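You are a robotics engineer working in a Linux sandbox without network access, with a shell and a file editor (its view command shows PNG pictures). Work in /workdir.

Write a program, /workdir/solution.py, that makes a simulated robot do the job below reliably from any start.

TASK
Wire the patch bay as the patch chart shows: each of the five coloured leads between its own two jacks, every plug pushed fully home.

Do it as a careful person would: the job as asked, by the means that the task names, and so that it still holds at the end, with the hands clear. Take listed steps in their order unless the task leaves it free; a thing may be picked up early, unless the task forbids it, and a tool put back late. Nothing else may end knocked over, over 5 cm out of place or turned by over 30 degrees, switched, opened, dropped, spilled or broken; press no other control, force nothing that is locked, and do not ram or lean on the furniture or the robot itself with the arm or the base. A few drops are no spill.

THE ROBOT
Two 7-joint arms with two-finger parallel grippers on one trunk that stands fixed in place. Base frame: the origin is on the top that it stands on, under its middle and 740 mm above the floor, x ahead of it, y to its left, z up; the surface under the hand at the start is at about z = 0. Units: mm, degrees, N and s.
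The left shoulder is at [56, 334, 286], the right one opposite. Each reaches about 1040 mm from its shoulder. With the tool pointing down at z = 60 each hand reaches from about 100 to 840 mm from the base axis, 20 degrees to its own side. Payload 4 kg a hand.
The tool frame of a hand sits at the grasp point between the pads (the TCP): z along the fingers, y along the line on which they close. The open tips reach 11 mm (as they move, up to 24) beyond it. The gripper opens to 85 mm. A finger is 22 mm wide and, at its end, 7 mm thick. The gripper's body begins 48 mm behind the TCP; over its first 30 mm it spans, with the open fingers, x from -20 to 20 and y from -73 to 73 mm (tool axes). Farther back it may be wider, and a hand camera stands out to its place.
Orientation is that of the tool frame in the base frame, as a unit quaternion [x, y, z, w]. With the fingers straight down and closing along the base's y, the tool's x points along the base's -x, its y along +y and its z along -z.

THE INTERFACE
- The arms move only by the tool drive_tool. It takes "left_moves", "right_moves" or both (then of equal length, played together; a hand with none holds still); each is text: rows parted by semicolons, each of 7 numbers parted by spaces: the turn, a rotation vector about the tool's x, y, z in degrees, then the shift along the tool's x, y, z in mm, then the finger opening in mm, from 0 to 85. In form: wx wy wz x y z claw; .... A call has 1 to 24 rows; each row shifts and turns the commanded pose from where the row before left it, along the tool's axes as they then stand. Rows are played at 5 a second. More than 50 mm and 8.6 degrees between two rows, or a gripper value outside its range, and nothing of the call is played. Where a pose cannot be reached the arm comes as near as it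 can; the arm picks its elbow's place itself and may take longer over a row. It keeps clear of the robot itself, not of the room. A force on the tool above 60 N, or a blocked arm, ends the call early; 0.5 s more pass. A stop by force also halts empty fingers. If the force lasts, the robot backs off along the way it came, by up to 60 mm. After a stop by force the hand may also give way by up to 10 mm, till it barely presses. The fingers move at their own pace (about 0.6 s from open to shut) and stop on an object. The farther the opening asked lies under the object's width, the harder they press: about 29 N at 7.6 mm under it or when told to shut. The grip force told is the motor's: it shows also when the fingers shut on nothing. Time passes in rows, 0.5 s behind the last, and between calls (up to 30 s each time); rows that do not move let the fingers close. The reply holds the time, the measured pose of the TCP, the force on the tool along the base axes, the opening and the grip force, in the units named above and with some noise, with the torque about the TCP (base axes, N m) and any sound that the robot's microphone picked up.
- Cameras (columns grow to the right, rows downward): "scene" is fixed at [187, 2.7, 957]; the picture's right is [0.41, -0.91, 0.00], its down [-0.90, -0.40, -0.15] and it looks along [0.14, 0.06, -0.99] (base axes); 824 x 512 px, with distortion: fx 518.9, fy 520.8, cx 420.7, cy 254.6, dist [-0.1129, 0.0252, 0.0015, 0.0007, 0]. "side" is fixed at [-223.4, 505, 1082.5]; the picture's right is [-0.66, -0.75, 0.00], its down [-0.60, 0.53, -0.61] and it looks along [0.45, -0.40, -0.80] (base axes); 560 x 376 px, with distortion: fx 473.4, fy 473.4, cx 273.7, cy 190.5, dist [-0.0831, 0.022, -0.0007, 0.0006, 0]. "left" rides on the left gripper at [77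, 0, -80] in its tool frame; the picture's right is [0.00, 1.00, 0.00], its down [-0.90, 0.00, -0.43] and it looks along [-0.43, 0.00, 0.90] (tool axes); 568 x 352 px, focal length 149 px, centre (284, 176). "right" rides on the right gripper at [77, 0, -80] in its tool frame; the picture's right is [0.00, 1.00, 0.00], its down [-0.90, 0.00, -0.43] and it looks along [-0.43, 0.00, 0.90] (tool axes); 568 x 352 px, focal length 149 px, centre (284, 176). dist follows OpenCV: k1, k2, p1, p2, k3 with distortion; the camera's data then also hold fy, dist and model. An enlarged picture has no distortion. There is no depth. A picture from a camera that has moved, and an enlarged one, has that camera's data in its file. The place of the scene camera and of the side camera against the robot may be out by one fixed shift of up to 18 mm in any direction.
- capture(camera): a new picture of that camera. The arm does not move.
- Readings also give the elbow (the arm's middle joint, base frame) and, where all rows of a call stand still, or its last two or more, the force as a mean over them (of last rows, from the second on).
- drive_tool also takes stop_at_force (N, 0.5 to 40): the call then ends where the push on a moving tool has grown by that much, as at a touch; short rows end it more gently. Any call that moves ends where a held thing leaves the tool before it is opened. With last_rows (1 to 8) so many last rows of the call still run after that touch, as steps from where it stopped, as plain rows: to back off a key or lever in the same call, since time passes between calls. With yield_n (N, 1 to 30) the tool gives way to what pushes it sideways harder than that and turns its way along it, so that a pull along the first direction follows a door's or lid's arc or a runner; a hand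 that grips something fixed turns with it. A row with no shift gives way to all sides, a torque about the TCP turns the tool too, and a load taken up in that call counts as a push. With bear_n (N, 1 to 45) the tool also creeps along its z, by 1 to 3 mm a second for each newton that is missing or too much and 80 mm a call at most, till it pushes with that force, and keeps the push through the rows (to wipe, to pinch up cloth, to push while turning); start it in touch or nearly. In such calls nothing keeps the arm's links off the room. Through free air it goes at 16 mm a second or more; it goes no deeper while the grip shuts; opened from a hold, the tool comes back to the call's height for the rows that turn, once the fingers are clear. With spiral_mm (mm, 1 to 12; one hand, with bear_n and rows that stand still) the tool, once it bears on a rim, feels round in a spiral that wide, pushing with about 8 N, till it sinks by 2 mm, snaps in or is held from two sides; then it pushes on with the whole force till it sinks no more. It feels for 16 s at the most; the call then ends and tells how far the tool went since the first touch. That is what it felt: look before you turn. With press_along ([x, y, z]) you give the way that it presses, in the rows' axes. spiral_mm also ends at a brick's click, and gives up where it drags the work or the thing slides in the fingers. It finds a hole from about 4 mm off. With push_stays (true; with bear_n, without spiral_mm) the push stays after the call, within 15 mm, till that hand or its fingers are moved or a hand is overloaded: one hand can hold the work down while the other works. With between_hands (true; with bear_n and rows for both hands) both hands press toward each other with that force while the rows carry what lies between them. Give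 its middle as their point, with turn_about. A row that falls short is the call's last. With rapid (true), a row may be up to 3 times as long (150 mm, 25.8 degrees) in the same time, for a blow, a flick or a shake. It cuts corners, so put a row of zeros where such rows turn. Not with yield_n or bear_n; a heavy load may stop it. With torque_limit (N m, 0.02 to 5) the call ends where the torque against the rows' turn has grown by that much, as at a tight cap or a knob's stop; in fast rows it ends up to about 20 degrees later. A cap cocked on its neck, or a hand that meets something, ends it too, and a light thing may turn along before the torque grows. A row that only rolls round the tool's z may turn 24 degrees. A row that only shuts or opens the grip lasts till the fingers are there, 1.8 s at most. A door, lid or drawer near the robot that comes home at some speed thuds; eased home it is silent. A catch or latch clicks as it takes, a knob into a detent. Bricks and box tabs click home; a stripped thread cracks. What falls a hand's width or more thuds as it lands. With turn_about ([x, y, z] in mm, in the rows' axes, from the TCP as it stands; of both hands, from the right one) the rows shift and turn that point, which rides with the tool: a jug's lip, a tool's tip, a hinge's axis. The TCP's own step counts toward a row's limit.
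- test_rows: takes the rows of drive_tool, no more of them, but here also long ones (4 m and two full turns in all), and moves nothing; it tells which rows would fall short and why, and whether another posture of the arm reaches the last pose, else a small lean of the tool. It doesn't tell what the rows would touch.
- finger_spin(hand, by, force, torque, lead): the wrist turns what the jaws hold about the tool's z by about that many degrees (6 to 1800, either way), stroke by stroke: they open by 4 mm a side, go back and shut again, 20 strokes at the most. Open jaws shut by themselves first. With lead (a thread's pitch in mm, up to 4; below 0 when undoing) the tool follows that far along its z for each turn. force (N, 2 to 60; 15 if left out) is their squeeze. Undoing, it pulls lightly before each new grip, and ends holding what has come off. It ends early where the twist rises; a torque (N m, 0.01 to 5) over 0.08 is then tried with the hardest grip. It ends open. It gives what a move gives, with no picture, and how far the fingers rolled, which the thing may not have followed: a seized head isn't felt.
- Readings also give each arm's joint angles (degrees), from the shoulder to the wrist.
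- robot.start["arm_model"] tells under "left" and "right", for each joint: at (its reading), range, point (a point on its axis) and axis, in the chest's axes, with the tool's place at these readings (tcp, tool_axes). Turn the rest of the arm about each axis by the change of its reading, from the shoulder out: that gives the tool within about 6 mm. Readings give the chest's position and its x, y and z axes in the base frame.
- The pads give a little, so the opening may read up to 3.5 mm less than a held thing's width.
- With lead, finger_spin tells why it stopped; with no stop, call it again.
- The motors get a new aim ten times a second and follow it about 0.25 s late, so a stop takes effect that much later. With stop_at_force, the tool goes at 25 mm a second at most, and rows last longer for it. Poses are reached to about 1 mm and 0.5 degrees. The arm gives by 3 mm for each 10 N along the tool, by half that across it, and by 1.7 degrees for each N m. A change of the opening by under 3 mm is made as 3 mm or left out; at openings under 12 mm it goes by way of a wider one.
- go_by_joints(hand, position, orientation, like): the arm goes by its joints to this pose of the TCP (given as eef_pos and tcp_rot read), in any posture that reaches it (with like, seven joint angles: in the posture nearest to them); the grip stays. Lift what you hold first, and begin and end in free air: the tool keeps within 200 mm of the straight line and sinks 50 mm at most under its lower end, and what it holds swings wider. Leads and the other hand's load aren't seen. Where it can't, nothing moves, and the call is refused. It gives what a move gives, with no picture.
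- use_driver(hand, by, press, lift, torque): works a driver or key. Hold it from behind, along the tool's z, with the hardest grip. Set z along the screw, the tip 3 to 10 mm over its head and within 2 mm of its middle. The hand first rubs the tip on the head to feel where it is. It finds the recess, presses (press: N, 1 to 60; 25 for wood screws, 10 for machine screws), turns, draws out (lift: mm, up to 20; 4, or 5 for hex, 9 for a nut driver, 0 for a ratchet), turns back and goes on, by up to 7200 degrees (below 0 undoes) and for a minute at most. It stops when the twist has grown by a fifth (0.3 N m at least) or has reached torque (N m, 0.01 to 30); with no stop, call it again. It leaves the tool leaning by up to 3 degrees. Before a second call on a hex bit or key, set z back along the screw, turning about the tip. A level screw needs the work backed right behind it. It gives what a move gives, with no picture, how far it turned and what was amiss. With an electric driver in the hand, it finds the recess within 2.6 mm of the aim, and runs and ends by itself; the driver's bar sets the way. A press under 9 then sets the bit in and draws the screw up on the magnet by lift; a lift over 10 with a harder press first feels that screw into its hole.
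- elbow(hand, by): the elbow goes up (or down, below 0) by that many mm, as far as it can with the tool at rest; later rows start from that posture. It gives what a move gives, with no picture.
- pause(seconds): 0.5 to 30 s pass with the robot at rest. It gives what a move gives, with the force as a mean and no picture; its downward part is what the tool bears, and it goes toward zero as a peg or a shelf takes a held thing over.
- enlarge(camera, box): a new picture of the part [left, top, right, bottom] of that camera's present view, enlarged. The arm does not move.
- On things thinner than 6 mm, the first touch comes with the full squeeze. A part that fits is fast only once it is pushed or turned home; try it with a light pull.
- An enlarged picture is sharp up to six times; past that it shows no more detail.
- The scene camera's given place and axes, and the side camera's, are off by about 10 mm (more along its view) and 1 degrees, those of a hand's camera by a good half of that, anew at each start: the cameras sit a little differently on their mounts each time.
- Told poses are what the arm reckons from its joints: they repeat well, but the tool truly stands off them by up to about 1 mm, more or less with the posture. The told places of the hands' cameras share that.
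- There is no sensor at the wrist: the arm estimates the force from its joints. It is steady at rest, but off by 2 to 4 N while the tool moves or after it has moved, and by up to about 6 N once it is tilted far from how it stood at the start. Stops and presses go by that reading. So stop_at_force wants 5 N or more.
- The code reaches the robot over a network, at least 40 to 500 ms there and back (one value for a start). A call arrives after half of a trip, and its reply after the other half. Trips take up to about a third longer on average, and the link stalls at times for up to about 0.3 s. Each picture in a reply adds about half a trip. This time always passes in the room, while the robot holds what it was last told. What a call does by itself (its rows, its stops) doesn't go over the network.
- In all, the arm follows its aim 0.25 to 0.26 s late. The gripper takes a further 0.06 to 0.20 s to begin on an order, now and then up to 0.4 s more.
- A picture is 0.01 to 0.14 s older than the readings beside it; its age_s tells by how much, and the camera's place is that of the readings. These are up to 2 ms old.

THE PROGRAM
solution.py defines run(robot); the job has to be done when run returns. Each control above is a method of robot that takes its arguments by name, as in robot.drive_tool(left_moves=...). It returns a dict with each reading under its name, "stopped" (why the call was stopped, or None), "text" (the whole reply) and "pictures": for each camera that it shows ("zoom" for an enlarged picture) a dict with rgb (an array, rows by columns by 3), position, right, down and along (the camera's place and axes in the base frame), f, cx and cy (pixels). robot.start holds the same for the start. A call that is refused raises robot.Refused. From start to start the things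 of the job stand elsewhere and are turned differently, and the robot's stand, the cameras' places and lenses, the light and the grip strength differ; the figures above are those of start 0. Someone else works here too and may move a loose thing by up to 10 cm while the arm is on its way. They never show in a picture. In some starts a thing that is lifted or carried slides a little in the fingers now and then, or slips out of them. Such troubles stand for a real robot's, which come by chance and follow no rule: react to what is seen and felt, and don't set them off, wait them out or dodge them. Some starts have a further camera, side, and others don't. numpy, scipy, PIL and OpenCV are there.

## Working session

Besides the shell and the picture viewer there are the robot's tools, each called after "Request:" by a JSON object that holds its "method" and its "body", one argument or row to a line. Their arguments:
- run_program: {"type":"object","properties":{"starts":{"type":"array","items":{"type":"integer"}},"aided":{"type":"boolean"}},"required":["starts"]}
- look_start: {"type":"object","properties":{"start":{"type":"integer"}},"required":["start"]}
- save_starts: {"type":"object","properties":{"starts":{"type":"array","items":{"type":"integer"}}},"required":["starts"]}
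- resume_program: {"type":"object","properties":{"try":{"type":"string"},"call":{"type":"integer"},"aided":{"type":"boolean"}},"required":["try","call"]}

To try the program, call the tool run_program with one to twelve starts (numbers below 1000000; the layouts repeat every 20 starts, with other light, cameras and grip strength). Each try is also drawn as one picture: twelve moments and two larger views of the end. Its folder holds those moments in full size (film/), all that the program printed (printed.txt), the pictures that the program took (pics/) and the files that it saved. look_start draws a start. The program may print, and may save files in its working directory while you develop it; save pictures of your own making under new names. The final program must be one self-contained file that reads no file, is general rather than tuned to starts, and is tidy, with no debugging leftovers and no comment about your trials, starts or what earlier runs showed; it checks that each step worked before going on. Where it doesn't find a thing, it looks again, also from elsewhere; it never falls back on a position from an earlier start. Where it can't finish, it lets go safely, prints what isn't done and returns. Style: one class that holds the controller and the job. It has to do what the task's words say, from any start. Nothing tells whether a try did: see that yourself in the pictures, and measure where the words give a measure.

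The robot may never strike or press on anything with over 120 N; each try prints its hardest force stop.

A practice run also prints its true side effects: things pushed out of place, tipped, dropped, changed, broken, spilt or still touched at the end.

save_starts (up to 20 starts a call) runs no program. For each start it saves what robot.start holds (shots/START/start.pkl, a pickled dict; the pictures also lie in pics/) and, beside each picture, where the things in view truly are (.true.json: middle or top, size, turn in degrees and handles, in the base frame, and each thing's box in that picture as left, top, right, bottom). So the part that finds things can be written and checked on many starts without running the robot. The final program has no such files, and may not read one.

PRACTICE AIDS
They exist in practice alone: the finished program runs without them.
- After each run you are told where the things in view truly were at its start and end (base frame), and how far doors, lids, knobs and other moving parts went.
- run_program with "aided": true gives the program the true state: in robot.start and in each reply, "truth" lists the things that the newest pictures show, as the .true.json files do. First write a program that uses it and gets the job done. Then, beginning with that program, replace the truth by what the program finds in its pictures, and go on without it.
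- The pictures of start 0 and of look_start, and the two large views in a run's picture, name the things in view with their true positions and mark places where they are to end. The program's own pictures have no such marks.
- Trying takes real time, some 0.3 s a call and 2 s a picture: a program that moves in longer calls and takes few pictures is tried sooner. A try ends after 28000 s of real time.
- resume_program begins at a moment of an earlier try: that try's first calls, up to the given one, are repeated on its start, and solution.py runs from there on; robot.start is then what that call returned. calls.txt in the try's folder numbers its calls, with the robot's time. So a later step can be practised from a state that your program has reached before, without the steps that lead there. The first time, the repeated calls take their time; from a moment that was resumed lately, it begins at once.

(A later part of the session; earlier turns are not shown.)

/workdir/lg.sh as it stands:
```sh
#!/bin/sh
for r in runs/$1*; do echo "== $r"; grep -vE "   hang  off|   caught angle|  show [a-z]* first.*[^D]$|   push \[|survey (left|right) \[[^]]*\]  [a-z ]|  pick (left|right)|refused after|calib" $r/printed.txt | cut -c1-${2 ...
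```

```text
[519 t1624 r3054]   push [[3.6, 23.4, 1.5], [3.1, 28.9, 1.1], [-0.8, 28.2, 1.8], [1.0, 0.0, 7.4, -0.3, 0.1, 5.6]] 10 head -105 [-0.1  0.5  0.7  0.7  0.4] 1.55 tilt 0.8 true 0 dcentre [0.9 0.7 1.3]
[535 t1663 r3109] inspect 2:0/1.81/1.81 7:0/1.55/1.55 8:0/1.39/1.39 3:0/2.13/2.13 1:-1/2.07/2.07 11:-1/2.35/2.35 6:0/1.69/1.69 5:2/2.31/2.28 0:0/1.64/1.64 10:2/1.24/1.23   
[537 t1673 r3115] END seated 10 places 5

start 81: the program ran to its end; ended at 2072 s after 737 calls; force stops 0; side effects: none; picture: runs/044_start81/film.png
truly, at the start (base frame, mm): red patch lead middle [521.0, 441.0, 3.0]; red plug middle [476.0, 532.0, 7.0], turned -172.0 degrees; red plug middle [437.0, 526.0, 7.0], turned -172.0 degrees; yellow patch lead middle [305.0, 82.0, 3.0]; yellow plug middle [218.0, 167.0, 7.0], turned -125.0 degrees; yellow plug middle [195.0, 135.0, 7.0], turned -125.0 degrees; blue patch lead middle [218.0, 52.0, 3.0]; blue plug middle [122.0, 127.0, 7.0], turned -118.0 degrees; blue plug middle [103.0, 91.0, 7.0], turned -118.0 degrees; green patch lead middle [533.0, 132.0, 3.0]; green plug middle [428.0, 69.0, 7.0], turned -49.0 degrees; green plug middle [455.0, 39.0, 7.0], turned -49.0 degrees; white patch lead middle [545.0, 294.0, 3.0]; white plug middle [524.0, 414.0, 7.0], turned -161.0 degrees; white plug middle [486.0, 401.0, 7.0], turned -159.0 degrees; patch chart middle [574.0, -30.0, 133.0], turned -134.0 degrees
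truly, at the end (base frame, mm): red patch lead middle [374.0, 252.0, 95.0]; red plug middle [457.0, 310.0, 60.0], turned 23.0 degrees; red plug middle [319.0, 223.0, 60.0], turned 54.0 degrees; yellow patch lead middle [405.0, 245.0, 96.0]; yellow plug middle [330.0, 163.0, 60.0], turned -130.0 degrees; yellow plug middle [421.0, 342.0, 60.0], turned -43.0 degrees; blue patch lead middle [355.0, 254.0, 144.0]; blue plug middle [406.0, 251.0, 60.0], turned 40.0 degrees; blue plug middle [395.0, 312.0, 60.0], turned -166.0 degrees; green patch lead middle [337.0, 247.0, 165.0]; green plug middle [370.0, 283.0, 60.0], turned 180.0 degrees; green plug middle [381.0, 222.0, 60.0], turned -61.0 degrees; white patch lead middle [369.0, 221.0, 89.0]; white plug middle [431.0, 281.0, 60.0], turned 119.0 degrees; white plug middle [294.0, 194.0, 60.0], turned 56.0 degrees
 FAILED [(609, 23, 400, ''), (609, 23, 399, ''), (612, 23, 98, ''), (613, 23, 98, ''), (615, 23, 108, '')] [214.  148.7   7.3 135.5   0.9]
[623 t1734 r3715] survey right [181. -56.]  y[183,-54,9,-93,-6] y[165,-53,9,-84,-5]
[623 t1734 r3715] WIRE yellow
[623 t1734 r3717]  pick right cost 9.7 angle 55.0 roll -16.0 head -92 
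[629 t1742 r3729]   TAKE FAILED [(620, 23, 279, ''), (622, 23, 280, ''), (624, 23, 104, ''), (625, 23, 104, ''), (627, 23, 117, '')] [213.7 148.3   7.3 134.7  -0.8]
[635 t1756 r3750] survey right [182. -54.]  y[182,-54,9,-93,-7] y[165,-53,9,-84,-5]
[635 t1756 r3750] WIRE yellow
[635 t1756 r3752]  pick right cost 14.3 angle 45.0 roll -12.0 head -92 swing
[635 t1756 r3753]  CORD PICK right cost 0.1 [332.7  37.   23.5 150.    0.    0. ]
[644 t1802 r3814]   LAID DOWN [216.    9.8 207.4]
[644 t1802 r3814]   FETCHED 18 [(636, 23, 143, ''), (637, 23, 39, ''), (638, 23, 24, ''), (639, 4, 24, ''), (640, 4, 327, ''), (642, 4, 34, ''), (643, 23, 34, ''), (644, 23, 260, '')]
[657 t1832 r3850] inspect 10:0/1.90/1.90 0:0/1.73/1.73 11:1/2.09/2.09 1:0/1.94/1.94 8:1/1.44/1.44 3:1/1.76/1.76 2:1/1.27/1.27 7:1/1.60/1.60   
[657 t1832 r3850] WIRE yellow
[663 t1841 r3862] survey right [225. -40.]  y[332,-109,7,-33,1] y[280,-131,7,-50,0]
[663 t1841 r3863]  pick right cost 0.7 angle 45.0 roll 0.0 head -33 
[678 t1898 r3950]  show right first right {'r': (5, 60, 45, ''), 'l': (6, -135, 45, '')} cost 1.4 heads 60/-132 z 245 slant -45 swing 
[687 t1918 r3982]   hang  off [15.1 -4.6  6.1] tilt 14 fit 0.82 edges 2.07 [2.07, 2.07, 2.07, 2.07, 2.07, 2.07, 2.07, 2.07] true tilt 14 err [0.3 0.8 0.4]
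[691 t1931 r4004]   hang  off [ 1.5 -0.1  1.1] tilt 14 fit 0.95 edges 2.23 [2.23, 2.23, 2.23, 2.23, 2.23, 2.23, 2.23, 2.23] true tilt 14 err [1.7 0.7 1.6]
[693 t1944 r4015]   caught angle 45.0 head -131 [ -1.7 -30.8]
[704 t1960 r4058]   push [[1.1, 11.9, 1.7], [-0.8, 15.2, 2.8], [0.2, 0.9, 5.0, 0.4, -1.7, 7.0]] 5 head 60 [ 2.3  0.   0.1  4.8 -0.7] 1.34 tilt 4.4 true 4 dcentre [ 1.3 -0.1  0.5]
[712 t1979 r4087]   BAY [-1.   6.3 -0.2] [0.47, 0.47] true [([375.0, 252.0, 27.0], -131.0)] [ 374.4  253.8 -131.2]
[716 t1989 r4104]   push [[0.1, 14.7, 3.0], [0.2, -0.9, 3.3, -1.4, -2.7, 6.9]] 6 head -135 [-1.7 -0.2  1.   0.8  0.2] 1.33 tilt 0.8 true 1 dcentre [-1.  -1.2 -0.7]
[735 t2060 r4176] inspect 10:0/1.56/1.56 0:0/1.49/1.49 11:0/1.50/1.50 1:0/1.27/1.27 8:0/1.45/1.45 3:0/1.13/1.13 2:1/1.07/1.07 7:0/1.55/1.55 5:0/1.37/1.37 6:0/1.76/1.76   
[737 t2072 r4184] END seated 10 places 10

start 83: the program ran to its end; ended at 1102 s after 367 calls; force stops 0; side effects: none; picture: runs/044_start83/film.png
truly, at the start (base frame, mm): red patch lead middle [367.0, 328.0, 3.0]; red plug middle [245.0, 336.0, 7.0], turned -84.0 degrees; red plug middle [249.0, 296.0, 7.0], turned -84.0 degrees; yellow patch lead middle [367.0, -161.0, 3.0]; yellow plug middle [248.0, -136.0, 7.0], turned -93.0 degrees; yellow plug middle [246.0, -175.0, 7.0], turned -93.0 degrees; blue patch lead middle [259.0, -231.0, 3.0]; blue plug middle [144.0, -191.0, 7.0], turned -100.0 degrees; blue plug middle [137.0, -231.0, 7.0], turned -100.0 degrees; green patch lead middle [414.0, 123.0, 3.0]; green plug middle [370.0, 9.0, 7.0], turned -11.0 degrees; green plug middle [410.0, 1.0, 7.0], turned -11.0 degrees; white patch lead middle [321.0, 249.0, 3.0]; white plug middle [200.0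, 257.0, 7.0], turned -84.0 degrees; white plug middle [204.0, 217.0, 7.0], turned -84.0 degrees; patch chart middle [586.0, 68.0, 133.0], turned -91.0 degrees
truly, at the end (base frame, mm): red patch lead middle [184.0, 67.0, 114.0]; red plug middle [222.0, -18.0, 60.0], turned 5.0 degrees; red plug middle [250.0, 143.0, 60.0], turned 155.0 degrees; yellow patch lead middle [277.0, 58.0, 84.0]; yellow plug middle [203.0, 137.0, 60.0], turned -142.0 degrees; yellow plug middle [274.0, -51.0, 60.0], turned 25.0 degrees; blue patch lead middle [190.0, 76.0, 76.0]; blue plug middle [260.0, 65.0, 60.0], turned 28.0 degrees; blue plug middle [207.0, 98.0, 60.0], turned -177.0 degrees; green patch lead middle [243.0, 107.0, 90.0]; green plug middle [212.0, 59.0, 60.0], turned -87.0 degrees; green plug middle [264.0, 27.0, 60.0], turned 105.0 degrees; white patch lead middle [187.0, 40.0, 118.0]; white plug middle [227.0, -57.0, 60.0], turned 23.0 degrees; white plug middle [255.0, 104.0, 60.0], turned 162.0 degrees
; nothing moved {'position': [189.77, 208.87, 498.26], 'like': [-38.64, 54.88, -133.76, 85.77, 5.4, 106.88, 83.21]}
[245 t762 r1676]  show left first left {'l': (0, 150, 55, ''), 'r': (10, 30, 35, '')} cost 4.8 heads 150/41 z 245 slant -45 swing 
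[253 t778 r1721]   hang  off [18.3 -2.3  7.6] tilt 4 fit 1.04 edges 2.16 [2.15, 2.15, 2.15, 2.15, 2.15, 2.15, 2.16, 2.16] true tilt 3 err [-0.  -1.9 -0.4]
[257 t792 r1756]   hang  off [-0.1  0.2 -0.8] tilt 4 fit 1.12 edges 2.03 [2.03, 2.03, 2.03, 2.03, 2.03, 2.03, 2.03, 2.03] true tilt 3 err [-0.7 -1.6 -1.2]
[259 t806 r1769]   caught angle 35.0 head 41 [  3.6 -34.7]
[269 t824 r1814]   push [[-0.1, 15.1, 3.1], [0.3, -0.4, 3.1, -4.4, 0.7, 7.6]] 0 head 150 [-0.6  0.4  0.3  0.9  1. ] 1.29 tilt 1.4 true 2 dcentre [-1.   1.9  1.1]
[285 t862 r1897]   WRIGGLE True let_go [(277, 23, 104, 'stop'), (278, 23, 88, ''), (279, 23, 118, 'stop'), (280, 23, 97, ''), (281, 23, 87, 'stop'), (282, 23, 110, 'stop'), (283, 23, 93, ''), (284, 23, 115, ''), (285, 23, 260, '')]
[293 t880 r1933]   push [[0.0, 16.4, 5.0], [0.1, 0.4, 3.2, -1.8, -3.0, 7.2]] 10 head 30 [ 0.   1.6 -0.4  1.2 -0.5] 1.46 tilt 1.1 true 0 dcentre [-0.7  1.2  1.6]
[295 t892 r1949] WIRE white
[295 t892 r1951]  pick right cost 2.4 angle 66.0 roll 0.0 head -92 
    !! refused after call 306 go_by_joints it found no way there; nothing moved {'position': [319.73, 91.5, 467.95], 'like': [26.87, 28.27, -33.86, 49.19, -9.9, 101.26, -0.61]}
[311 t950 r2041]  show right first right {'r': (11, 15, 66, ''), 'l': (1, 90, 45, '')} cost 3.2 heads 15/124 z 245 slant -45 swing 
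[318 t963 r2068]   hang  off [17.  17.4  6.8] tilt 3 fit 0.28 edges 2.03 [1.56, 1.56, 1.56, 1.58, 1.59, 2.02, 2.02, 2.03] true tilt 3 err [ 0.5 -1.3  0.8]
[322 t977 r2096]   hang  off [-0.9 -0.3 -0.6] tilt 3 fit 0.72 edges 2.24 [1.44, 1.44, 1.44, 1.55, 2.24, 2.24, 2.24, 2.24] true tilt 3 err [ 0.2 -1.4  0.2]
[324 t992 r2112]   caught angle 45.0 head 125 [ -2.4 -43.8]
[335 t1014 r2176]   push [[-0.7, 11.8, 1.7], [-0.7, 16.2, 3.2], [-0.7, 0.9, 4.3, 1.5, -2.5, 10.2]] 11 head 15 [-0.4  1.7  1.   0.9 -0.8] 1.45 tilt 1.2 true 2 dcentre [0.1 1.4 1.1]
[348 t1051 r2262]   push [[-0.1, 15.8, 2.8], [0.4, -0.3, 3.1, -2.3, 0.9, 6.2]] 1 head 90 [ 1.6  1.5 -1.5 -0.3 -0.5] 1.37 tilt 2.5 true 2 dcentre [ 0.3  1.5 -1.4]
[361 t1087 r2313] inspect 2:0/1.66/1.66 7:0/1.23/1.23 8:0/1.08/1.08 3:0/1.57/1.57 5:0/1.70/1.70 6:0/1.86/1.86 0:0/1.87/1.87 10:0/1.91/1.91 11:0/1.70/1.70 1:0/1.56/1.56   
[364 t1102 r2325] END seated 10 places 5
```

```bash
cd /workdir && ./lg.sh 044_start86 250; ./lg.sh 044_start90 250
```

```text
== runs/044_start86
[49 t123 r191]   BAY [   2.1 -117.6   -0.3] [0.26, 0.33] true [([308.0, 37.0, 28.0], -88.0)] [311.  -80.5 -88.6]
[54 t140 r246]   BAY [ -2.3 118.3   0.2] [0.03, 0.56] true [([308.0, 37.0, 28.0], -88.0)] [308.7  37.8 -88.4]
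[64 t174 r667] order g0.1 b1.8 r0.1 w2.1 y0.7
[64 t174 r667] WIRE green
[125 t359 r938] WIRE blue
[182 t510 r1208] WIRE red
[235 t661 r1471] WIRE white
[246 t690 r1515]   WORK FREE True (array([-137.,  -67.]), np.False_) calls 1 [-124.7 -156.5  169.1]
[249 t702 r1544]   HOLD NONE [-4.  -0.5 -3.1 -0.8 -0.1] 0.54 tilt 8.9 true 124 dcentre [-9.9 -0.1  1.8]
[249 t702 r1544]   LIFT [  6.9   0.   18.6 110.    0. ] [ 148.5  154.8  480.4 -155.1   -0.2  -45.4] None [0.9, 1.9, -0.8] 13.3
    !! call 274 stopped in row 11 (right hand): the held thing left the tool; the commanded pose is now the measured one
[274 t777 r1670]   HAND OVER
    !! call 276 heard: thud
[281 t803 r1699] WIRE white
[305 t850 r1798]   NOT SIGHTED [array([413.2,  89.4,  55.9, 134.3,  -0.5]), array([385.8, -42.9,  18.5, 270.4, -20.3])] None
[311 t868 r1822] WIRE white
[322 t898 r1867]   NOT SIGHTED [array([413. ,  80.4,  55.6, 134.3,  -0.2]), array([385.5, -43.1,  17.3, 270.5, -18.7])] None
[328 t913 r1893] WIRE yellow
[363 t998 r2110]   WORK FREE True (array([ 14. , -63.6]), np.True_) calls 21 [  60.7 -268.5  267. ]
[366 t1005 r2136]   HOLD  [-0.8  0.4  0.8 18.9 -0.4] 1.23 tilt 108.9 true 110 dcentre [-1.7  0.4  0.5]
[366 t1005 r2136]   LIFT [-2.5  0.4 23.5 73.9 -0.4] [  42.2  -31.3  480.1 -165.4    0.2   35. ] None [-0.9, -1.0, -0.9] 13.9
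[386 t1061 r2243]   HAND OVER
[439 t1204 r2499] inspect 3:1/1.70/1.70 8:0/1.17/1.17 7:0/1.52/1.52 2:0/1.40/1.40 0:0/1.90/1.90 10:1/2.05/2.05 6:-1/1.66/1.66 5:1/2.14/2.14   
[439 t1204 r2499] WIRE white
[451 t1225 r2526]   NOT SIGHTED [array([412.5,  90.8,  56.1, 134.4,  -0.7])] None
[457 t1239 r2544] WIRE white
[468 t1268 r2570]   TAKE FAILED [(464, 24, 92, ''), (465, 24, 74, ''), (466, 0, 74, ''), (467, 23, 74, ''), (468, 23, 260, '')] [413.   85.8  56.2 134.4  -0.9]
[474 t1274 r2580] WIRE white
[485 t1300 r2605]   TAKE FAILED [(481, 23, 90, ''), (482, 23, 73, ''), (483, 0, 73, ''), (484, 23, 73, ''), (485, 23, 260, '')] [406.2  67.1  55.9 134.2  -0.5]
[503 t1341 r2656] inspect 3:0/1.64/1.64 8:0/1.23/1.23 7:0/1.54/1.54 2:0/1.40/1.40 0:0/1.78/1.78 10:1/2.05/2.05 6:0/1.76/1.76 5:0/2.16/2.16   
DEV CAP
[503 t1341 r2656] END seated 8 places 11
== runs/044_start90
[52 t136 r665] order g0.1 b2.1 y0.1 r2.5 w2.7
[52 t136 r665] WIRE green
[103 t299 r907] WIRE blue
[116 t337 r954]   WORK FREE True (array([137. , -63.7]), np.False_) calls 3 [ 327.3 -153.1  268.4]
[119 t344 r973]   LIFT [-2.6 -0.7 22.5 46.6 -0.2] [ 172.8 -296.7  479.9 -112.7   -0.3   44.5] None [1.7, 1.9, -2.0] 14.1
[158 t456 r1183] WIRE yellow
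[224 t599 r1493]   WORK FREE True (array([137., -67.]), np.False_) calls 53 [194.1 -72.9 315.4]
[226 t604 r1507]   BAY [-10.1 -27.2  -0.3] [0.07, 0.56] true [] [300.    7.4 -86.6]
[227 t604 r1513]   HOLD NONE [-6.5  0.7  6.5  2.1 -1.5] 0.63 tilt 12.2 true 119 dcentre [-8.4 -0.  10.1]
[227 t604 r1513]   LIFT [  6.9   0.   18.6 110.    0. ] [ 250.  -164.1  479.5 -102.7   -0.2  -45. ] None [2.4, -2.4, -0.1] 14.1
[250 t670 r1626]   HAND OVER
[267 t734 r1731]   CATCH FAILED [(258, 40, 400, ''), (261, 40, 365, ''), (263, 40, 365, ''), (265, 40, 364, ''), (267, 40, 365, '')]
[277 t766 r1789]   CATCH FAILED [(270, 40, 402, ''), (271, 40, 365, ''), (273, 40, 364, ''), (275, 40, 366, ''), (277, 40, 364, '')]
[287 t797 r1839]   CATCH FAILED [(280, 40, 402, ''), (281, 40, 284, ''), (283, 40, 285, ''), (285, 40, 284, ''), (287, 40, 285, '')]
[297 t829 r1891]   CATCH FAILED [(290, 40, 402, ''), (291, 40, 283, ''), (293, 40, 285, ''), (295, 40, 284, ''), (297, 40, 285, '')]
[307 t857 r1941]   CATCH FAILED [(300, 40, 400, ''), (301, 40, 304, ''), (303, 40, 303, ''), (305, 40, 302, ''), (307, 40, 303, '')]
[317 t886 r1995]   CATCH FAILED [(310, 40, 398, ''), (311, 40, 370, ''), (313, 40, 371, ''), (315, 40, 371, ''), (317, 40, 370, '')]
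[351 t979 r2186]   WRIGGLE True let_go [(348, 24, 173, 'stop'), (349, 24, 152, ''), (350, 24, 122, ''), (351, 24, 260, '')]
[364 t1010 r2231] WIRE red
[378 t1049 r2294]   WORK FREE True (array([-137.,   42.]), np.False_) calls 3 [-338.2  104.9  268. ]
[380 t1056 r2312]   BAY [-6.5  6.1  0.4] [0.18, 0.18] true [] [295.1   9.9 -86.6]
[381 t1056 r2318]   LIFT [-0.1  1.9 24.3 55.6 -0.2] [388.5 346.4 479.7  76.    0.3  34.9] None [1.3, 1.9, -1.1] 14.1
[410 t1142 r2462]   WRIGGLE True let_go [(407, 24, 201, 'stop'), (408, 24, 180, ''), (409, 24, 151, ''), (410, 24, 259, '')]
[423 t1178 r2535]   WRIGGLE True let_go [(420, 23, 169, 'stop'), (421, 23, 144, ''), (422, 24, 114, ''), (423, 24, 260, '')]
[423 t1178 r2535] WIRE white
[485 t1340 r2834]   PUSH FAILED [[3.5, 12.4, 3.6], [2.8, 17.0, 4.8], [2.6, 22.1, 4.1], [1.3, 27.1, 2.8], [1.3, 31.4, 2.4], [0.6, 37.1, 4.2], [0.2, 2.6, 15.7, 0.9, -1.4, 7.1]] 1 head 90 [-1.5  0.9 -0.8 -0.4  0.8] 1.34 tilt 1.0 true 1 dcentre [0.8 0.7 
[502 t1375 r2934]   PUSH FAILED [[3.5, 17.8, 3.6], [3.0, 22.5, 3.7], [2.2, 27.1, 3.5], [1.6, 31.2, 4.3], [1.3, 36.7, 4.7], [2.1, 1.7, 13.9, -0.2, -0.6, 12.2]] 1 head 90 [-2.4  0.2 -1.5  0.3  0.4] 1.36 tilt 0.7 true 0 dcentre [0.6 1.1 1.9]
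[518 t1405 r3032]   PUSH FAILED [[4.2, 19.4, 6.1], [3.5, 24.1, 5.4], [3.1, 29.2, 5.4], [3.0, 34.5, 4.7], [1.4, 2.0, 12.8, -1.4, -2.7, 10.7]] 1 head 90 [-2.   0.4 -1.9  0.2  0.7] 1.32 tilt 0.5 true 0 dcentre [0.7 0.4 1.8]
[534 t1436 r3105]   ENTER  [ -3.9  -3.3 -12.3] 1 [302.8  10.2 -86.9] [2.0, -0.02, 0.11] [-2.1  0.5 -1.8  0.5  0.7] 1.37 tilt 0.7 true 0 dcentre [0.6 0.4 2.1]
[541 t1444 r3126]   PUSH FAILED [[2.9, 16.4, 4.0], [1.2, 21.2, 4.0], [0.5, 24.9, 3.6], [0.1, 30.9, 3.1], [-0.3, 33.9, 3.5], [-0.2, 2.1, 12.5, 1.3, -1.5, 10.3]] 1 head 90 [-2.1  0.5 -1.8  0.5  0.7] 1.37 tilt 0.7 true 0 dcentre [0.6 0.4 2.1]
[557 t1476 r3211]   PUSH FAILED [[4.4, 19.7, 2.5], [3.9, 24.4, 2.1], [3.7, 30.2, 3.3], [3.4, 35.0, 3.0], [0.8, 1.1, 13.1, 0.2, -0.5, 13.2]] 1 head 90 [-2.2  0.8 -1.9  0.8  0.5] 1.41 tilt 0.9 true 1 dcentre [0.4 0.4 2.3]
    !! call 561 heard: thud
[561 t1490 r3254] WIRE white
[561 t1490 r3254]   PULL 11
[566 t1509 r3288]   TAKE FAILED [(562, 24, 136, ''), (563, 22, 103, ''), (564, 22, 93, 'stop'), (565, 22, 93, ''), (566, 24, 258, '')] [283.8 -89.3  71.    0.  -90. ]
[579 t1546 r3328] inspect 3:0/1.50/1.50 8:1/1.71/1.71 7:1/1.63/1.63 2:1/1.64/1.64 6:0/2.15/2.15 5:1/2.07/2.07 0:0/1.69/1.69 10:1/1.76/1.76 11:1/1.76/1.76   
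[579 t1546 r3328] WIRE white
[579 t1546 r3328]   PULL 11
    !! call 587 heard: pop
    !! call 588 heard: pop
stopped in row 2 (left hand): the force on the to
[594 t1595 r3423]   BAY [-24.5 -19.1  -7.6] [0.07, 0.34] true [([277.0, -15.0, 27.0], -93.0)] [276.9 -13.1 -94.5]
[605 t1625 r3453] inspect 3:1/1.54/1.54 8:1/1.62/1.62 7:1/1.53/1.53 2:0/1.30/1.30 6:0/1.83/1.83 5:0/0.54/0.54 0:1/1.97/1.97 10:1/1.54/1.54 STRUCK {5} 
[620 t1661 r3500] inspect 3:1/1.37/1.37 8:1/1.58/1.58 7:0/1.67/1.67 2:2/1.46/1.45 6:1/1.91/1.91 0:1/1.86/1.86 10:0/1.59/1.59   
[620 t1661 r3500] WIRE yellow
[620 t1661 r3500]   PULL 6
    !! call 628 heard: pop
[638 t1725 r3646]   CATCH FAILED [(631, 40, 400, ''), (632, 40, 285, ''), (634, 40, 285, ''), (636, 40, 285, ''), (638, 40, 285, '')]
[678 t1835 r3848] WIRE white
[720 t1934 r4073]   WORK FREE True (array([12.7, 67. ]), np.False_) calls 18 [ 51.6 273.3 267.6]
[721 t1937 r4086]   LIFT None [544.6 -84.8 366.  -14.6  -0.7  33. ] stopped in row 2 (right hand): the force on the tool changed by as much as was asked; the commanded pose now lies on the row's line, as far along as the tool got [-3.0, -1.8, -3.2] 1
[729 t1964 r4143]   BAY [ 92.4 -11.4  46.7] [0.04, 0.34] true [([371.0, -26.0, 27.0], -47.0)] [371.9 -26.7 -47.2]
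[729 t1964 r4146] survey right [-5. 18.]  
[729 t1964 r4146] WIRE white
[735 t1979 r4170] survey right [223. -37.]  
[740 t1995 r4182] survey right [-227.  -39.]  
[745 t2004 r4197] survey right [ 39. 130.]  
[764 t2052 r4250]   NOT SIGHTED [] None
[770 t2063 r4265] survey left [-9. 35.]  
DEV CAP
[770 t2063 r4265] END seated 8 places 11
```

```bash
cd /workdir && wc -l src/*.py && cat src/a_head.py
```

```text
   325 src/a_head.py
   273 src/b_arm.py
   120 src/c_move.py
   296 src/d_see.py
   356 src/e_plugs.py
   257 src/f_plan.py
   544 src/g_job.py
   156 src/z_dev.py
    27 src/z_test1.py
  2354 total
"""Wire a patch bay as its chart shows.

One hand lifts a lead by a plug and the other catches that plug's twin as it
hangs. Both hold them at a slant, stand them upright and push them into their
jacks in turn. The hand cameras find the bay, the chart and the plugs, and every
move is tried on a model of the arms and the desk before it is made.

Lengths are in mm. A "stance" is a pose of the tool as six numbers: x, y, z,
heading (the side that the camera is on), lean (about that heading) and slant
(of the fingers toward that heading), the angles in degrees.
"""
from itertools import cycle, islice, permutations, product

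import cv2
import numpy as np
from scipy.optimize import least_squares, linear_sum_assignment
from scipy.spatial.transform import Rotation

HANDS = ("left", "right")
OWN_SIDE = {"left": 70.0, "right": -70.0}       # the heading in which each arm works most freely
UP = np.array([0.0, 0.0, 1.0])
TOOL_DOWN = np.diag([1.0, -1.0, -1.0])
CAMERA_AT = np.array([77.0, 0.0, -80.0])

# The bay, in its own frame: origin in the middle of its top, y toward the outputs.
BAY_HALF = np.array([137.0, 67.0])
BAY_TOP = 53.0
JACK_PITCH = 39.0
JACKS = np.array([[JACK_PITCH * (col - 2.5), 24.0 * row, 0.0] for row in (1, -1) for col in range(6)])
MAP_STEP = 0.5      # between the spots of the map that is kept of its top

# The chart, in its own frame: origin in the middle of its front foot, y toward its back.
CHART_LEAN = np.radians(26.5)
CHART_HALF_WIDTH, CHART_TOP = 210.0, 265.0
WALL_BEHIND, WALL_ASKEW = 163.0, 0.12       # the least room to the wall, and how much of it a mm sideways may cost
CHART_PANEL_AT, CHART_PANEL_HALF = 197.0, np.array([127.0, 68.0])
CHART_DOTS = JACKS[:, :2] * 1.025

# A plug, along its axis from the middle of its barrel.
BARREL_RADIUS, PIN_RADIUS, CORD_RADIUS = 7.0, 3.175, 2.2
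BOOT_END, BOOT_MIDDLE, BARREL_HALF, PIN_TIP = -28.0, -22.5, 18.0, 48.0
PIN_LENGTH = PIN_TIP - BARREL_HALF
HANG = np.array([64.0, 0.0, 293.0])         # from a hanging plug to the tool that holds its twin upright
HANG_PER_TILT = np.array([-0.2, 0.0, 0.62])  # what each degree of that twin's tilt adds to it


def plug_outline():
    """Points of a plug's outline: along its axis, across, off toward its rim, weight and slope of each.

    Rows of the first kind lie on its sides, the others on the far half or the near half of a rim.
    """
    profile = [*((t, BARREL_RADIUS, 1.0, 0.0) for t in np.linspace(-16, 16, 9)),
               *((t, PIN_RADIUS, 0.8, 0.0) for t in (21, 25, 29, 33, 37, 41, 43, 45)),
               *((t, 3.3 + 0.16 * (t + 26), 0.5, 0.16) for t in (-26, -23.5, -21)),
               (46.7, 2.75, 1.5, -0.9), (47.4, 2.1, 1.5, -1.1)]
    sides = [(t, s * r, 0.0, weight, s * slope) for s in (-1, 1) for t, r, weight, slope in profile]
    outer, near = ([(t, s * u, np.sqrt(r * r - u * u), weight, 0.0) for s in (-1, 1) for t, r, u, weight in rims] for rims in (
        ((18, 7, 4.3, 1), (18, 7, 5.6, 1), (-18, 6.6, 5.4, 1), (48, 1.5, 0.3, 1.5), (48, 1.5, 0.9, 1.5)),
        ((18, 7, 0.8, 1), (18, 7, 2.3, 1), (-18, 4.6, 0.8, 1), (-18, 4.6, 2.6, 1), (-28, 3, 0.5, 1.5), (-28, 3, 1.5, 1.5))))
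    return np.array(sides + outer + near), np.repeat([0, 1, 2], [len(sides), len(outer), len(near)])


OUTLINE, OUTLINE_KIND = plug_outline()

# Colours as log(R/G) and log(B/G), counted from those of the bay's grey top.
HUES = {"green": (-0.66, -0.52), "blue": (-0.38, 0.58), "white": (0.01, -0.04),
        "red": (0.95, -0.1), "yellow": (0.2, -1.1)}

PAD_HALF, PAD_END = 11.0, 23.5
AHEAD = 5.0         # how far the middle of a held barrel is ahead of the pads' contact
GAP = 23.0          # finger opening round a plug
WIDE_GAP = 40.0     # finger opening round a hanging plug
SAFE_Z = 260.0      # tool height for travel, over the cords of the finished leads
WAIT_AWAY = 150.0   # how far from the jack of its twin a held plug waits its turn
TETHER = 300.0      # how far a hand that holds a plug may be from that plug's twin
HOVER = 82.0        # a held pin's height over the bay while it is lined up
GIVE = 0.18         # how far the arm gives for each newton

# Angles between the fingers and a plug, each with a cost; from 90 on it has to be caught anew for its jack.
GRASP_ANGLES = ((45.0, 0.0), (55.0, 0.4), (35.0, 0.8), (66.0, 1.5), (90.0, 5.0), (110.0, 5.5), (135.0, 6.0))
CATCH_ANGLES, CATCH_DEPTH = ((45.0, 0.0), (35.0, 0.6), (55.0, 0.8)), 9.0
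# Ways to hold a lead up: the turn from the heading in which the hand goes on, the slant and a cost.
HANGERS = ((0, -45.0, 0.0), (0, -10.0, 0.4), (-40, -45.0, 0.7), (40, -45.0, 0.7), (-80, -45.0, 1.5), (80, -45.0, 1.5))
# The ways to tug at a cord under the bay: the turn from straight out, and the rise.
TUGS = ((0, 60.0), (35, 60.0), (20, 85.0), (55, 65.0), (0, 75.0))
# The ways to slip out from under a cord: back, sideways and up, and changes of heading, lean and steepness.
SLIPS = ((40, 0, -30, 0, 0, 45), (70, 0, -30, 0, 0, 0), (30, 50, -20, 40, 0, 20), (30, -50, -20, -40, 0, 20),
         (0, 0, 20, 0, 0, -25), (20, 40, 0, 0, 40, 0), (20, -40, 0, 0, -40, 0), (-40, 0, -30, 0, 0, 30))
# The tries at a jack: where the pin feels for its mouth, toward the camera and sideways, and from
# which side, counted from the bay's nearer edge, it first sweeps cords away.
TRIES = (([(0, 0), (-3, 0), (3, 0)], None), ([(0, 0), (-5.5, 0), (0, 3), (0, -3), (5.5, 0)], 0),
         ([(0, 0), (-3, 0), (3, 0)], 60), ([(0, 0), (-3, 2.5), (-3, -2.5), (3, 2.5), (3, -2.5)], -60),
         ([(0, 0), (-3, 0), (3, 0)], 180))


def mirrored(balls, axis):
    balls = np.array(balls, float)
    other = balls.copy()
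    other[:, axis] *= -1
    return np.vstack([balls, other])


# The hand as balls (x, y, z, radius) in the tool frame, the fingers' ends first.
HAND_BALLS = np.vstack([
    mirrored(mirrored([[6.5, 14.5, 19, 4.5], [6, 15.5, 9, 6], [6, 16.5, -3, 7], [6, 17.5, -14, 7]], 0), 1),
    mirrored(mirrored([[6, 30.5, -24, 9], [11, 18, -26, 10], [6, 43, -42, 11], [6, 55, -64, 13],
                       [10, 16, -48, 12], [6, 40, -76, 13]], 0), 1),
    mirrored([[-43, 8, -86, 16], [-43, 8, -112, 16], [60, 28, -135, 29]], 1),
    [[79, 0, -94, 26], [52, 0, -112, 18], [55, 0, -150, 30], [0, 0, -105, 43], [0, 0, -140, 45],
     [0, 0, -180, 45], [0, 0, -220, 48], [0, 0, -265, 56], [0, 0, -310, 58]]])
FINGER_BALLS = 16
WRIST_OVERBENT = np.radians(-20.0)      # from beyond this the wrist can't swing back with the hand pointing down
ARM_RADII = np.array([60.0, 78.0, 62.0, 54.0, 60.0])    # upper arm, elbow, forearm twice and wrist


def other_than(hand):
    return HANDS[hand == "left"]


def unit(v):
    return v / np.linalg.norm(v, axis=-1, keepdims=True)


def level(heading):
    """The level unit vector of a heading."""
    angle = np.radians(heading)
    return np.stack([np.cos(angle), np.sin(angle), np.zeros_like(angle)], -1)


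def heading_of(v):
    return np.degrees(np.arctan2(v[..., 1], v[..., 0]))


def wrap(angle):
    return (angle + 180.0) % 360.0 - 180.0


def turned(heading):
    """The axes, as columns, of a level frame with this heading."""
    x = level(np.asarray(heading, float))
    return np.stack([x, np.cross(UP, x), np.broadcast_to(UP, x.shape)], -1)


def axes_of(stance):
    angles = np.asarray(stance, float)[..., 3:] * [1, 1, -1]
    matrix = Rotation.from_euler("ZXY", angles.reshape(-1, 3), degrees=True).as_matrix()
    return matrix.reshape(angles.shape + (3,)) @ TOOL_DOWN


def stance_of(place, axes):
    turn = axes @ TOOL_DOWN
    angles = [np.arctan2(-turn[..., 0, 1], turn[..., 1, 1]), np.arcsin(np.clip(turn[..., 2, 1], -1, 1)),
              np.arctan2(turn[..., 2, 0], turn[..., 2, 2])]
    return np.concatenate([place, np.degrees(np.stack(angles, -1))], -1)


def stance_with(point, place, heading, slant, lean=0.0):
    """The stance that puts a point of the tool frame at a place."""
    stance = np.r_[0.0, 0.0, 0.0, heading, lean, slant]
    stance[:3] = place - axes_of(stance) @ point
    return stance


def shifted(stance, shift):
    return stance + np.r_[shift, 0.0, 0.0, 0.0]


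def raised(stance, height):
    return shifted(stance, UP * max(height - stance[2], 0.0))


def backed(stance, far):
    """A stance drawn back as nearly upward as the plane of the pads allows."""
    closing = axes_of(stance)[:, 1]
    return shifted(stance, far * unit(UP - closing[2] * closing))


def drawn_back(stance, far):
    """A stance drawn back along the fingers."""
    return shifted(stance, -far * axes_of(stance)[:, 2])


def side_steps(stance, sweep):
    """Two stances for a pair of pictures, to the left and right of one."""
    return [shifted(stance, axes_of(stance)[:, 1] * sweep * side) for side in (-0.5, 0.5)]


def in_rows(stances, step=45.0, turn=7.5):
    """Cuts the straight ways between stances into steps that fit a row each."""
    rows = [stances[0]]
    for a, b in zip(stances, stances[1:]):
        count = max(np.linalg.norm(b[:3] - a[:3]) / step, np.linalg.norm(b[3:] - a[3:]) / turn)
        if count > 1e-6:
            rows.extend(np.linspace(a, b, int(np.ceil(count)) + 1)[1:])
    return np.array(rows)


def to_segment(points, a, b):
    along = np.clip((points - a) @ (b - a) / ((b - a) @ (b - a)), 0.0, 1.0)
    return np.linalg.norm(points - a - along[..., None] * (b - a), axis=-1)


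def project(picture, points):
    ray = points - picture["position"]
    depth = np.maximum(ray @ picture["along"], 1.0)
    x, y = ray @ picture["right"] / depth, ray @ picture["down"] / depth
    if "dist" in picture:
        r2 = np.minimum(x * x + y * y, 1.5)
        gain = 1 + picture["dist"][0] * r2 + picture["dist"][1] * r2 * r2
        x, y = x * gain, y * gain
    return np.stack([picture["cx"] + picture["f"] * x,
                     picture["cy"] + picture.get("fy", picture["f"]) * y], -1)


def ray_of(picture, pixel):
    x, y = (np.asarray(pixel) - [picture["cx"], picture["cy"]]).T / picture["f"]
    return unit(picture["along"] + np.multiply.outer(x, picture["right"]) + np.multiply.outer(y, picture["down"]))


def sample(picture, image, points, how=cv2.INTER_LINEAR):
    """An image's values where the points lie in it; 0 outside it."""
    pixels = project(picture, points).astype(np.float32)
    values = cv2.remap(image, pixels.reshape(-1, *pixels.shape[-2:]), None, how)
    return values.reshape(points.shape[:-1] + image.shape[2:])


def grid(half, step):
    """Points of the plane z = 0 round its origin, as rows by columns by 3."""
    x, y = np.meshgrid(*(np.arange(-round(h / step), round(h / step) + 1) * step for h in half))
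    return np.stack([x, y, np.zeros_like(x)], -1)


TOP_SPOTS = grid(BAY_HALF - [14, 3], MAP_STEP)


def log_grey(picture):
    return np.log(picture["rgb"].astype(np.float32).mean(2) + 8)


def log_hue(rgb, cast=(0.0, 0.0)):
    """log(R/G) and log(B/G) less a camera's cast, and the log of the brightest channel."""
    log = np.log(rgb.astype(np.float32) + 8)
    return log[..., 0] - log[..., 1] - cast[0], log[..., 2] - log[..., 1] - cast[1], log.max(-1)


def hold_way(hold):
    """The way that the pin points in the tool frame.

    A hold is the barrel's place there, the pin's angle from the fingers and its skew toward one pad.
    """
    angle, skew = np.radians(hold[..., 3]), np.radians(hold[..., 4])
    return np.stack([np.sin(angle) * np.cos(skew), np.sin(skew), np.cos(angle) * np.cos(skew)], -1)


def held_point(hold, along=0.0):
    """A point of a held plug's axis in the tool frame."""
    return hold[..., :3] + along * hold_way(hold)


def hold_for(angle, depth=6.0):
    """The hold with the plug at this angle and its axis this deep in the pads."""
    way = hold_way(np.array([0.0, 0.0, 0.0, angle, 0.0]))
    down = np.array([-way[2], 0.0, way[0]])
    line = (abs(down[0]) * PAD_HALF + down[2] * PAD_END - depth) * down + np.outer(np.arange(-40, 40, 0.1), way)
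    on_pad = line[(np.abs(line[:, 0]) <= PAD_HALF) & (line[:, 2] <= PAD_END)]
    return np.r_[on_pad.mean(0) + AHEAD * way, angle, 0.0]


def firm(hold):
    """Whether a hold has the pin pointing well ahead and enough of the barrel between the pads to push it."""
    barrel = held_point(hold, np.arange(-BARREL_HALF, BARREL_HALF)[:, None])
    between = (np.abs(barrel[:, 0]) <= PAD_HALF) & (barrel[:, 2] <= PAD_END)
    lowest = np.max(np.array([[PAD_HALF, 0, PAD_END], [-PAD_HALF, 0, PAD_END]]) @ hold_way(hold))
    return 20 < hold[3] < 76 and between.sum() >= 4 and held_point(hold, BARREL_HALF) @ hold_way(hold) > lowest + 4


def fine_detail(grey, blur):
    """What is left of a top view without its shading and glare; 0 where it shows nothing."""
    seen = cv2.erode((grey > 0).astype(np.float32), np.ones((5, 5)))
    smooth = cv2.GaussianBlur(grey * seen, (0, 0), blur) / (cv2.GaussianBlur(seen, (0, 0), blur) + 1e-6)
    return np.tanh((grey - smooth) / 0.25) * seen


def pin_way(plugs):
    """The way that the pin points, for plugs given as x, y, z, heading and rise."""
    rise = np.radians(plugs[..., 4:5])
    return level(plugs[..., 3]) * np.cos(rise) + UP * np.sin(rise)


def plug_points(plugs, along):
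    """Points of the plugs' axes, this far from the middle of the barrel toward the pin."""
    return plugs[..., None, :3] + pin_way(plugs)[..., None, :] * np.array(along, float)[:, None]


def ramp(x, low, high):
    return np.clip((x - low) / (high - low), 0.0, 1.0)


class PatchBayJob:
    """The controller and the job."""

    def __init__(self, robot):
        self.robot = robot
        self.readings = robot.start
        self.random = np.random.default_rng(0)
        chest, axes = np.array(robot.start["chest position"]), np.array(robot.start["chest axes"])
        self.models = {hand: self.arm_model(robot.start["arm_model"][hand], chest, axes) for hand in HANDS}
        self.openings = dict.fromkeys(HANDS, 85.0)
        self.parked = set()
        self.heard = set()      # "snap" and "pop": a plug went home, or left it
        self.active = None      # the hand at work
        self.casts = {}         # hand: its camera's colour cast
        self.print_map = None   # the fine detail of the bay's top
        self.mounts = {}        # hand: how its camera truly sits against its told place
        self.bay = None         # x, y, heading
        self.chart = None       # x, y, heading
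        self.wiring = {}        # colour: its two jacks
        self.seated = {}        # jack: colour
        self.proud = {}         # jack: how far the plug in it is from home
        self.desk = []          # points known to lie on the desk
        self.anchor = None      # where the twin of the active hand's plug is held or seated
        self.setbacks = []      # stances in which a grasp or an insertion failed
        self.loose = {colour: [] for colour in HUES}    # colour: its loose plugs as last seen
        self.cords = {colour: [] for colour in HUES}    # colour: places where its cord was last seen on the desk
```

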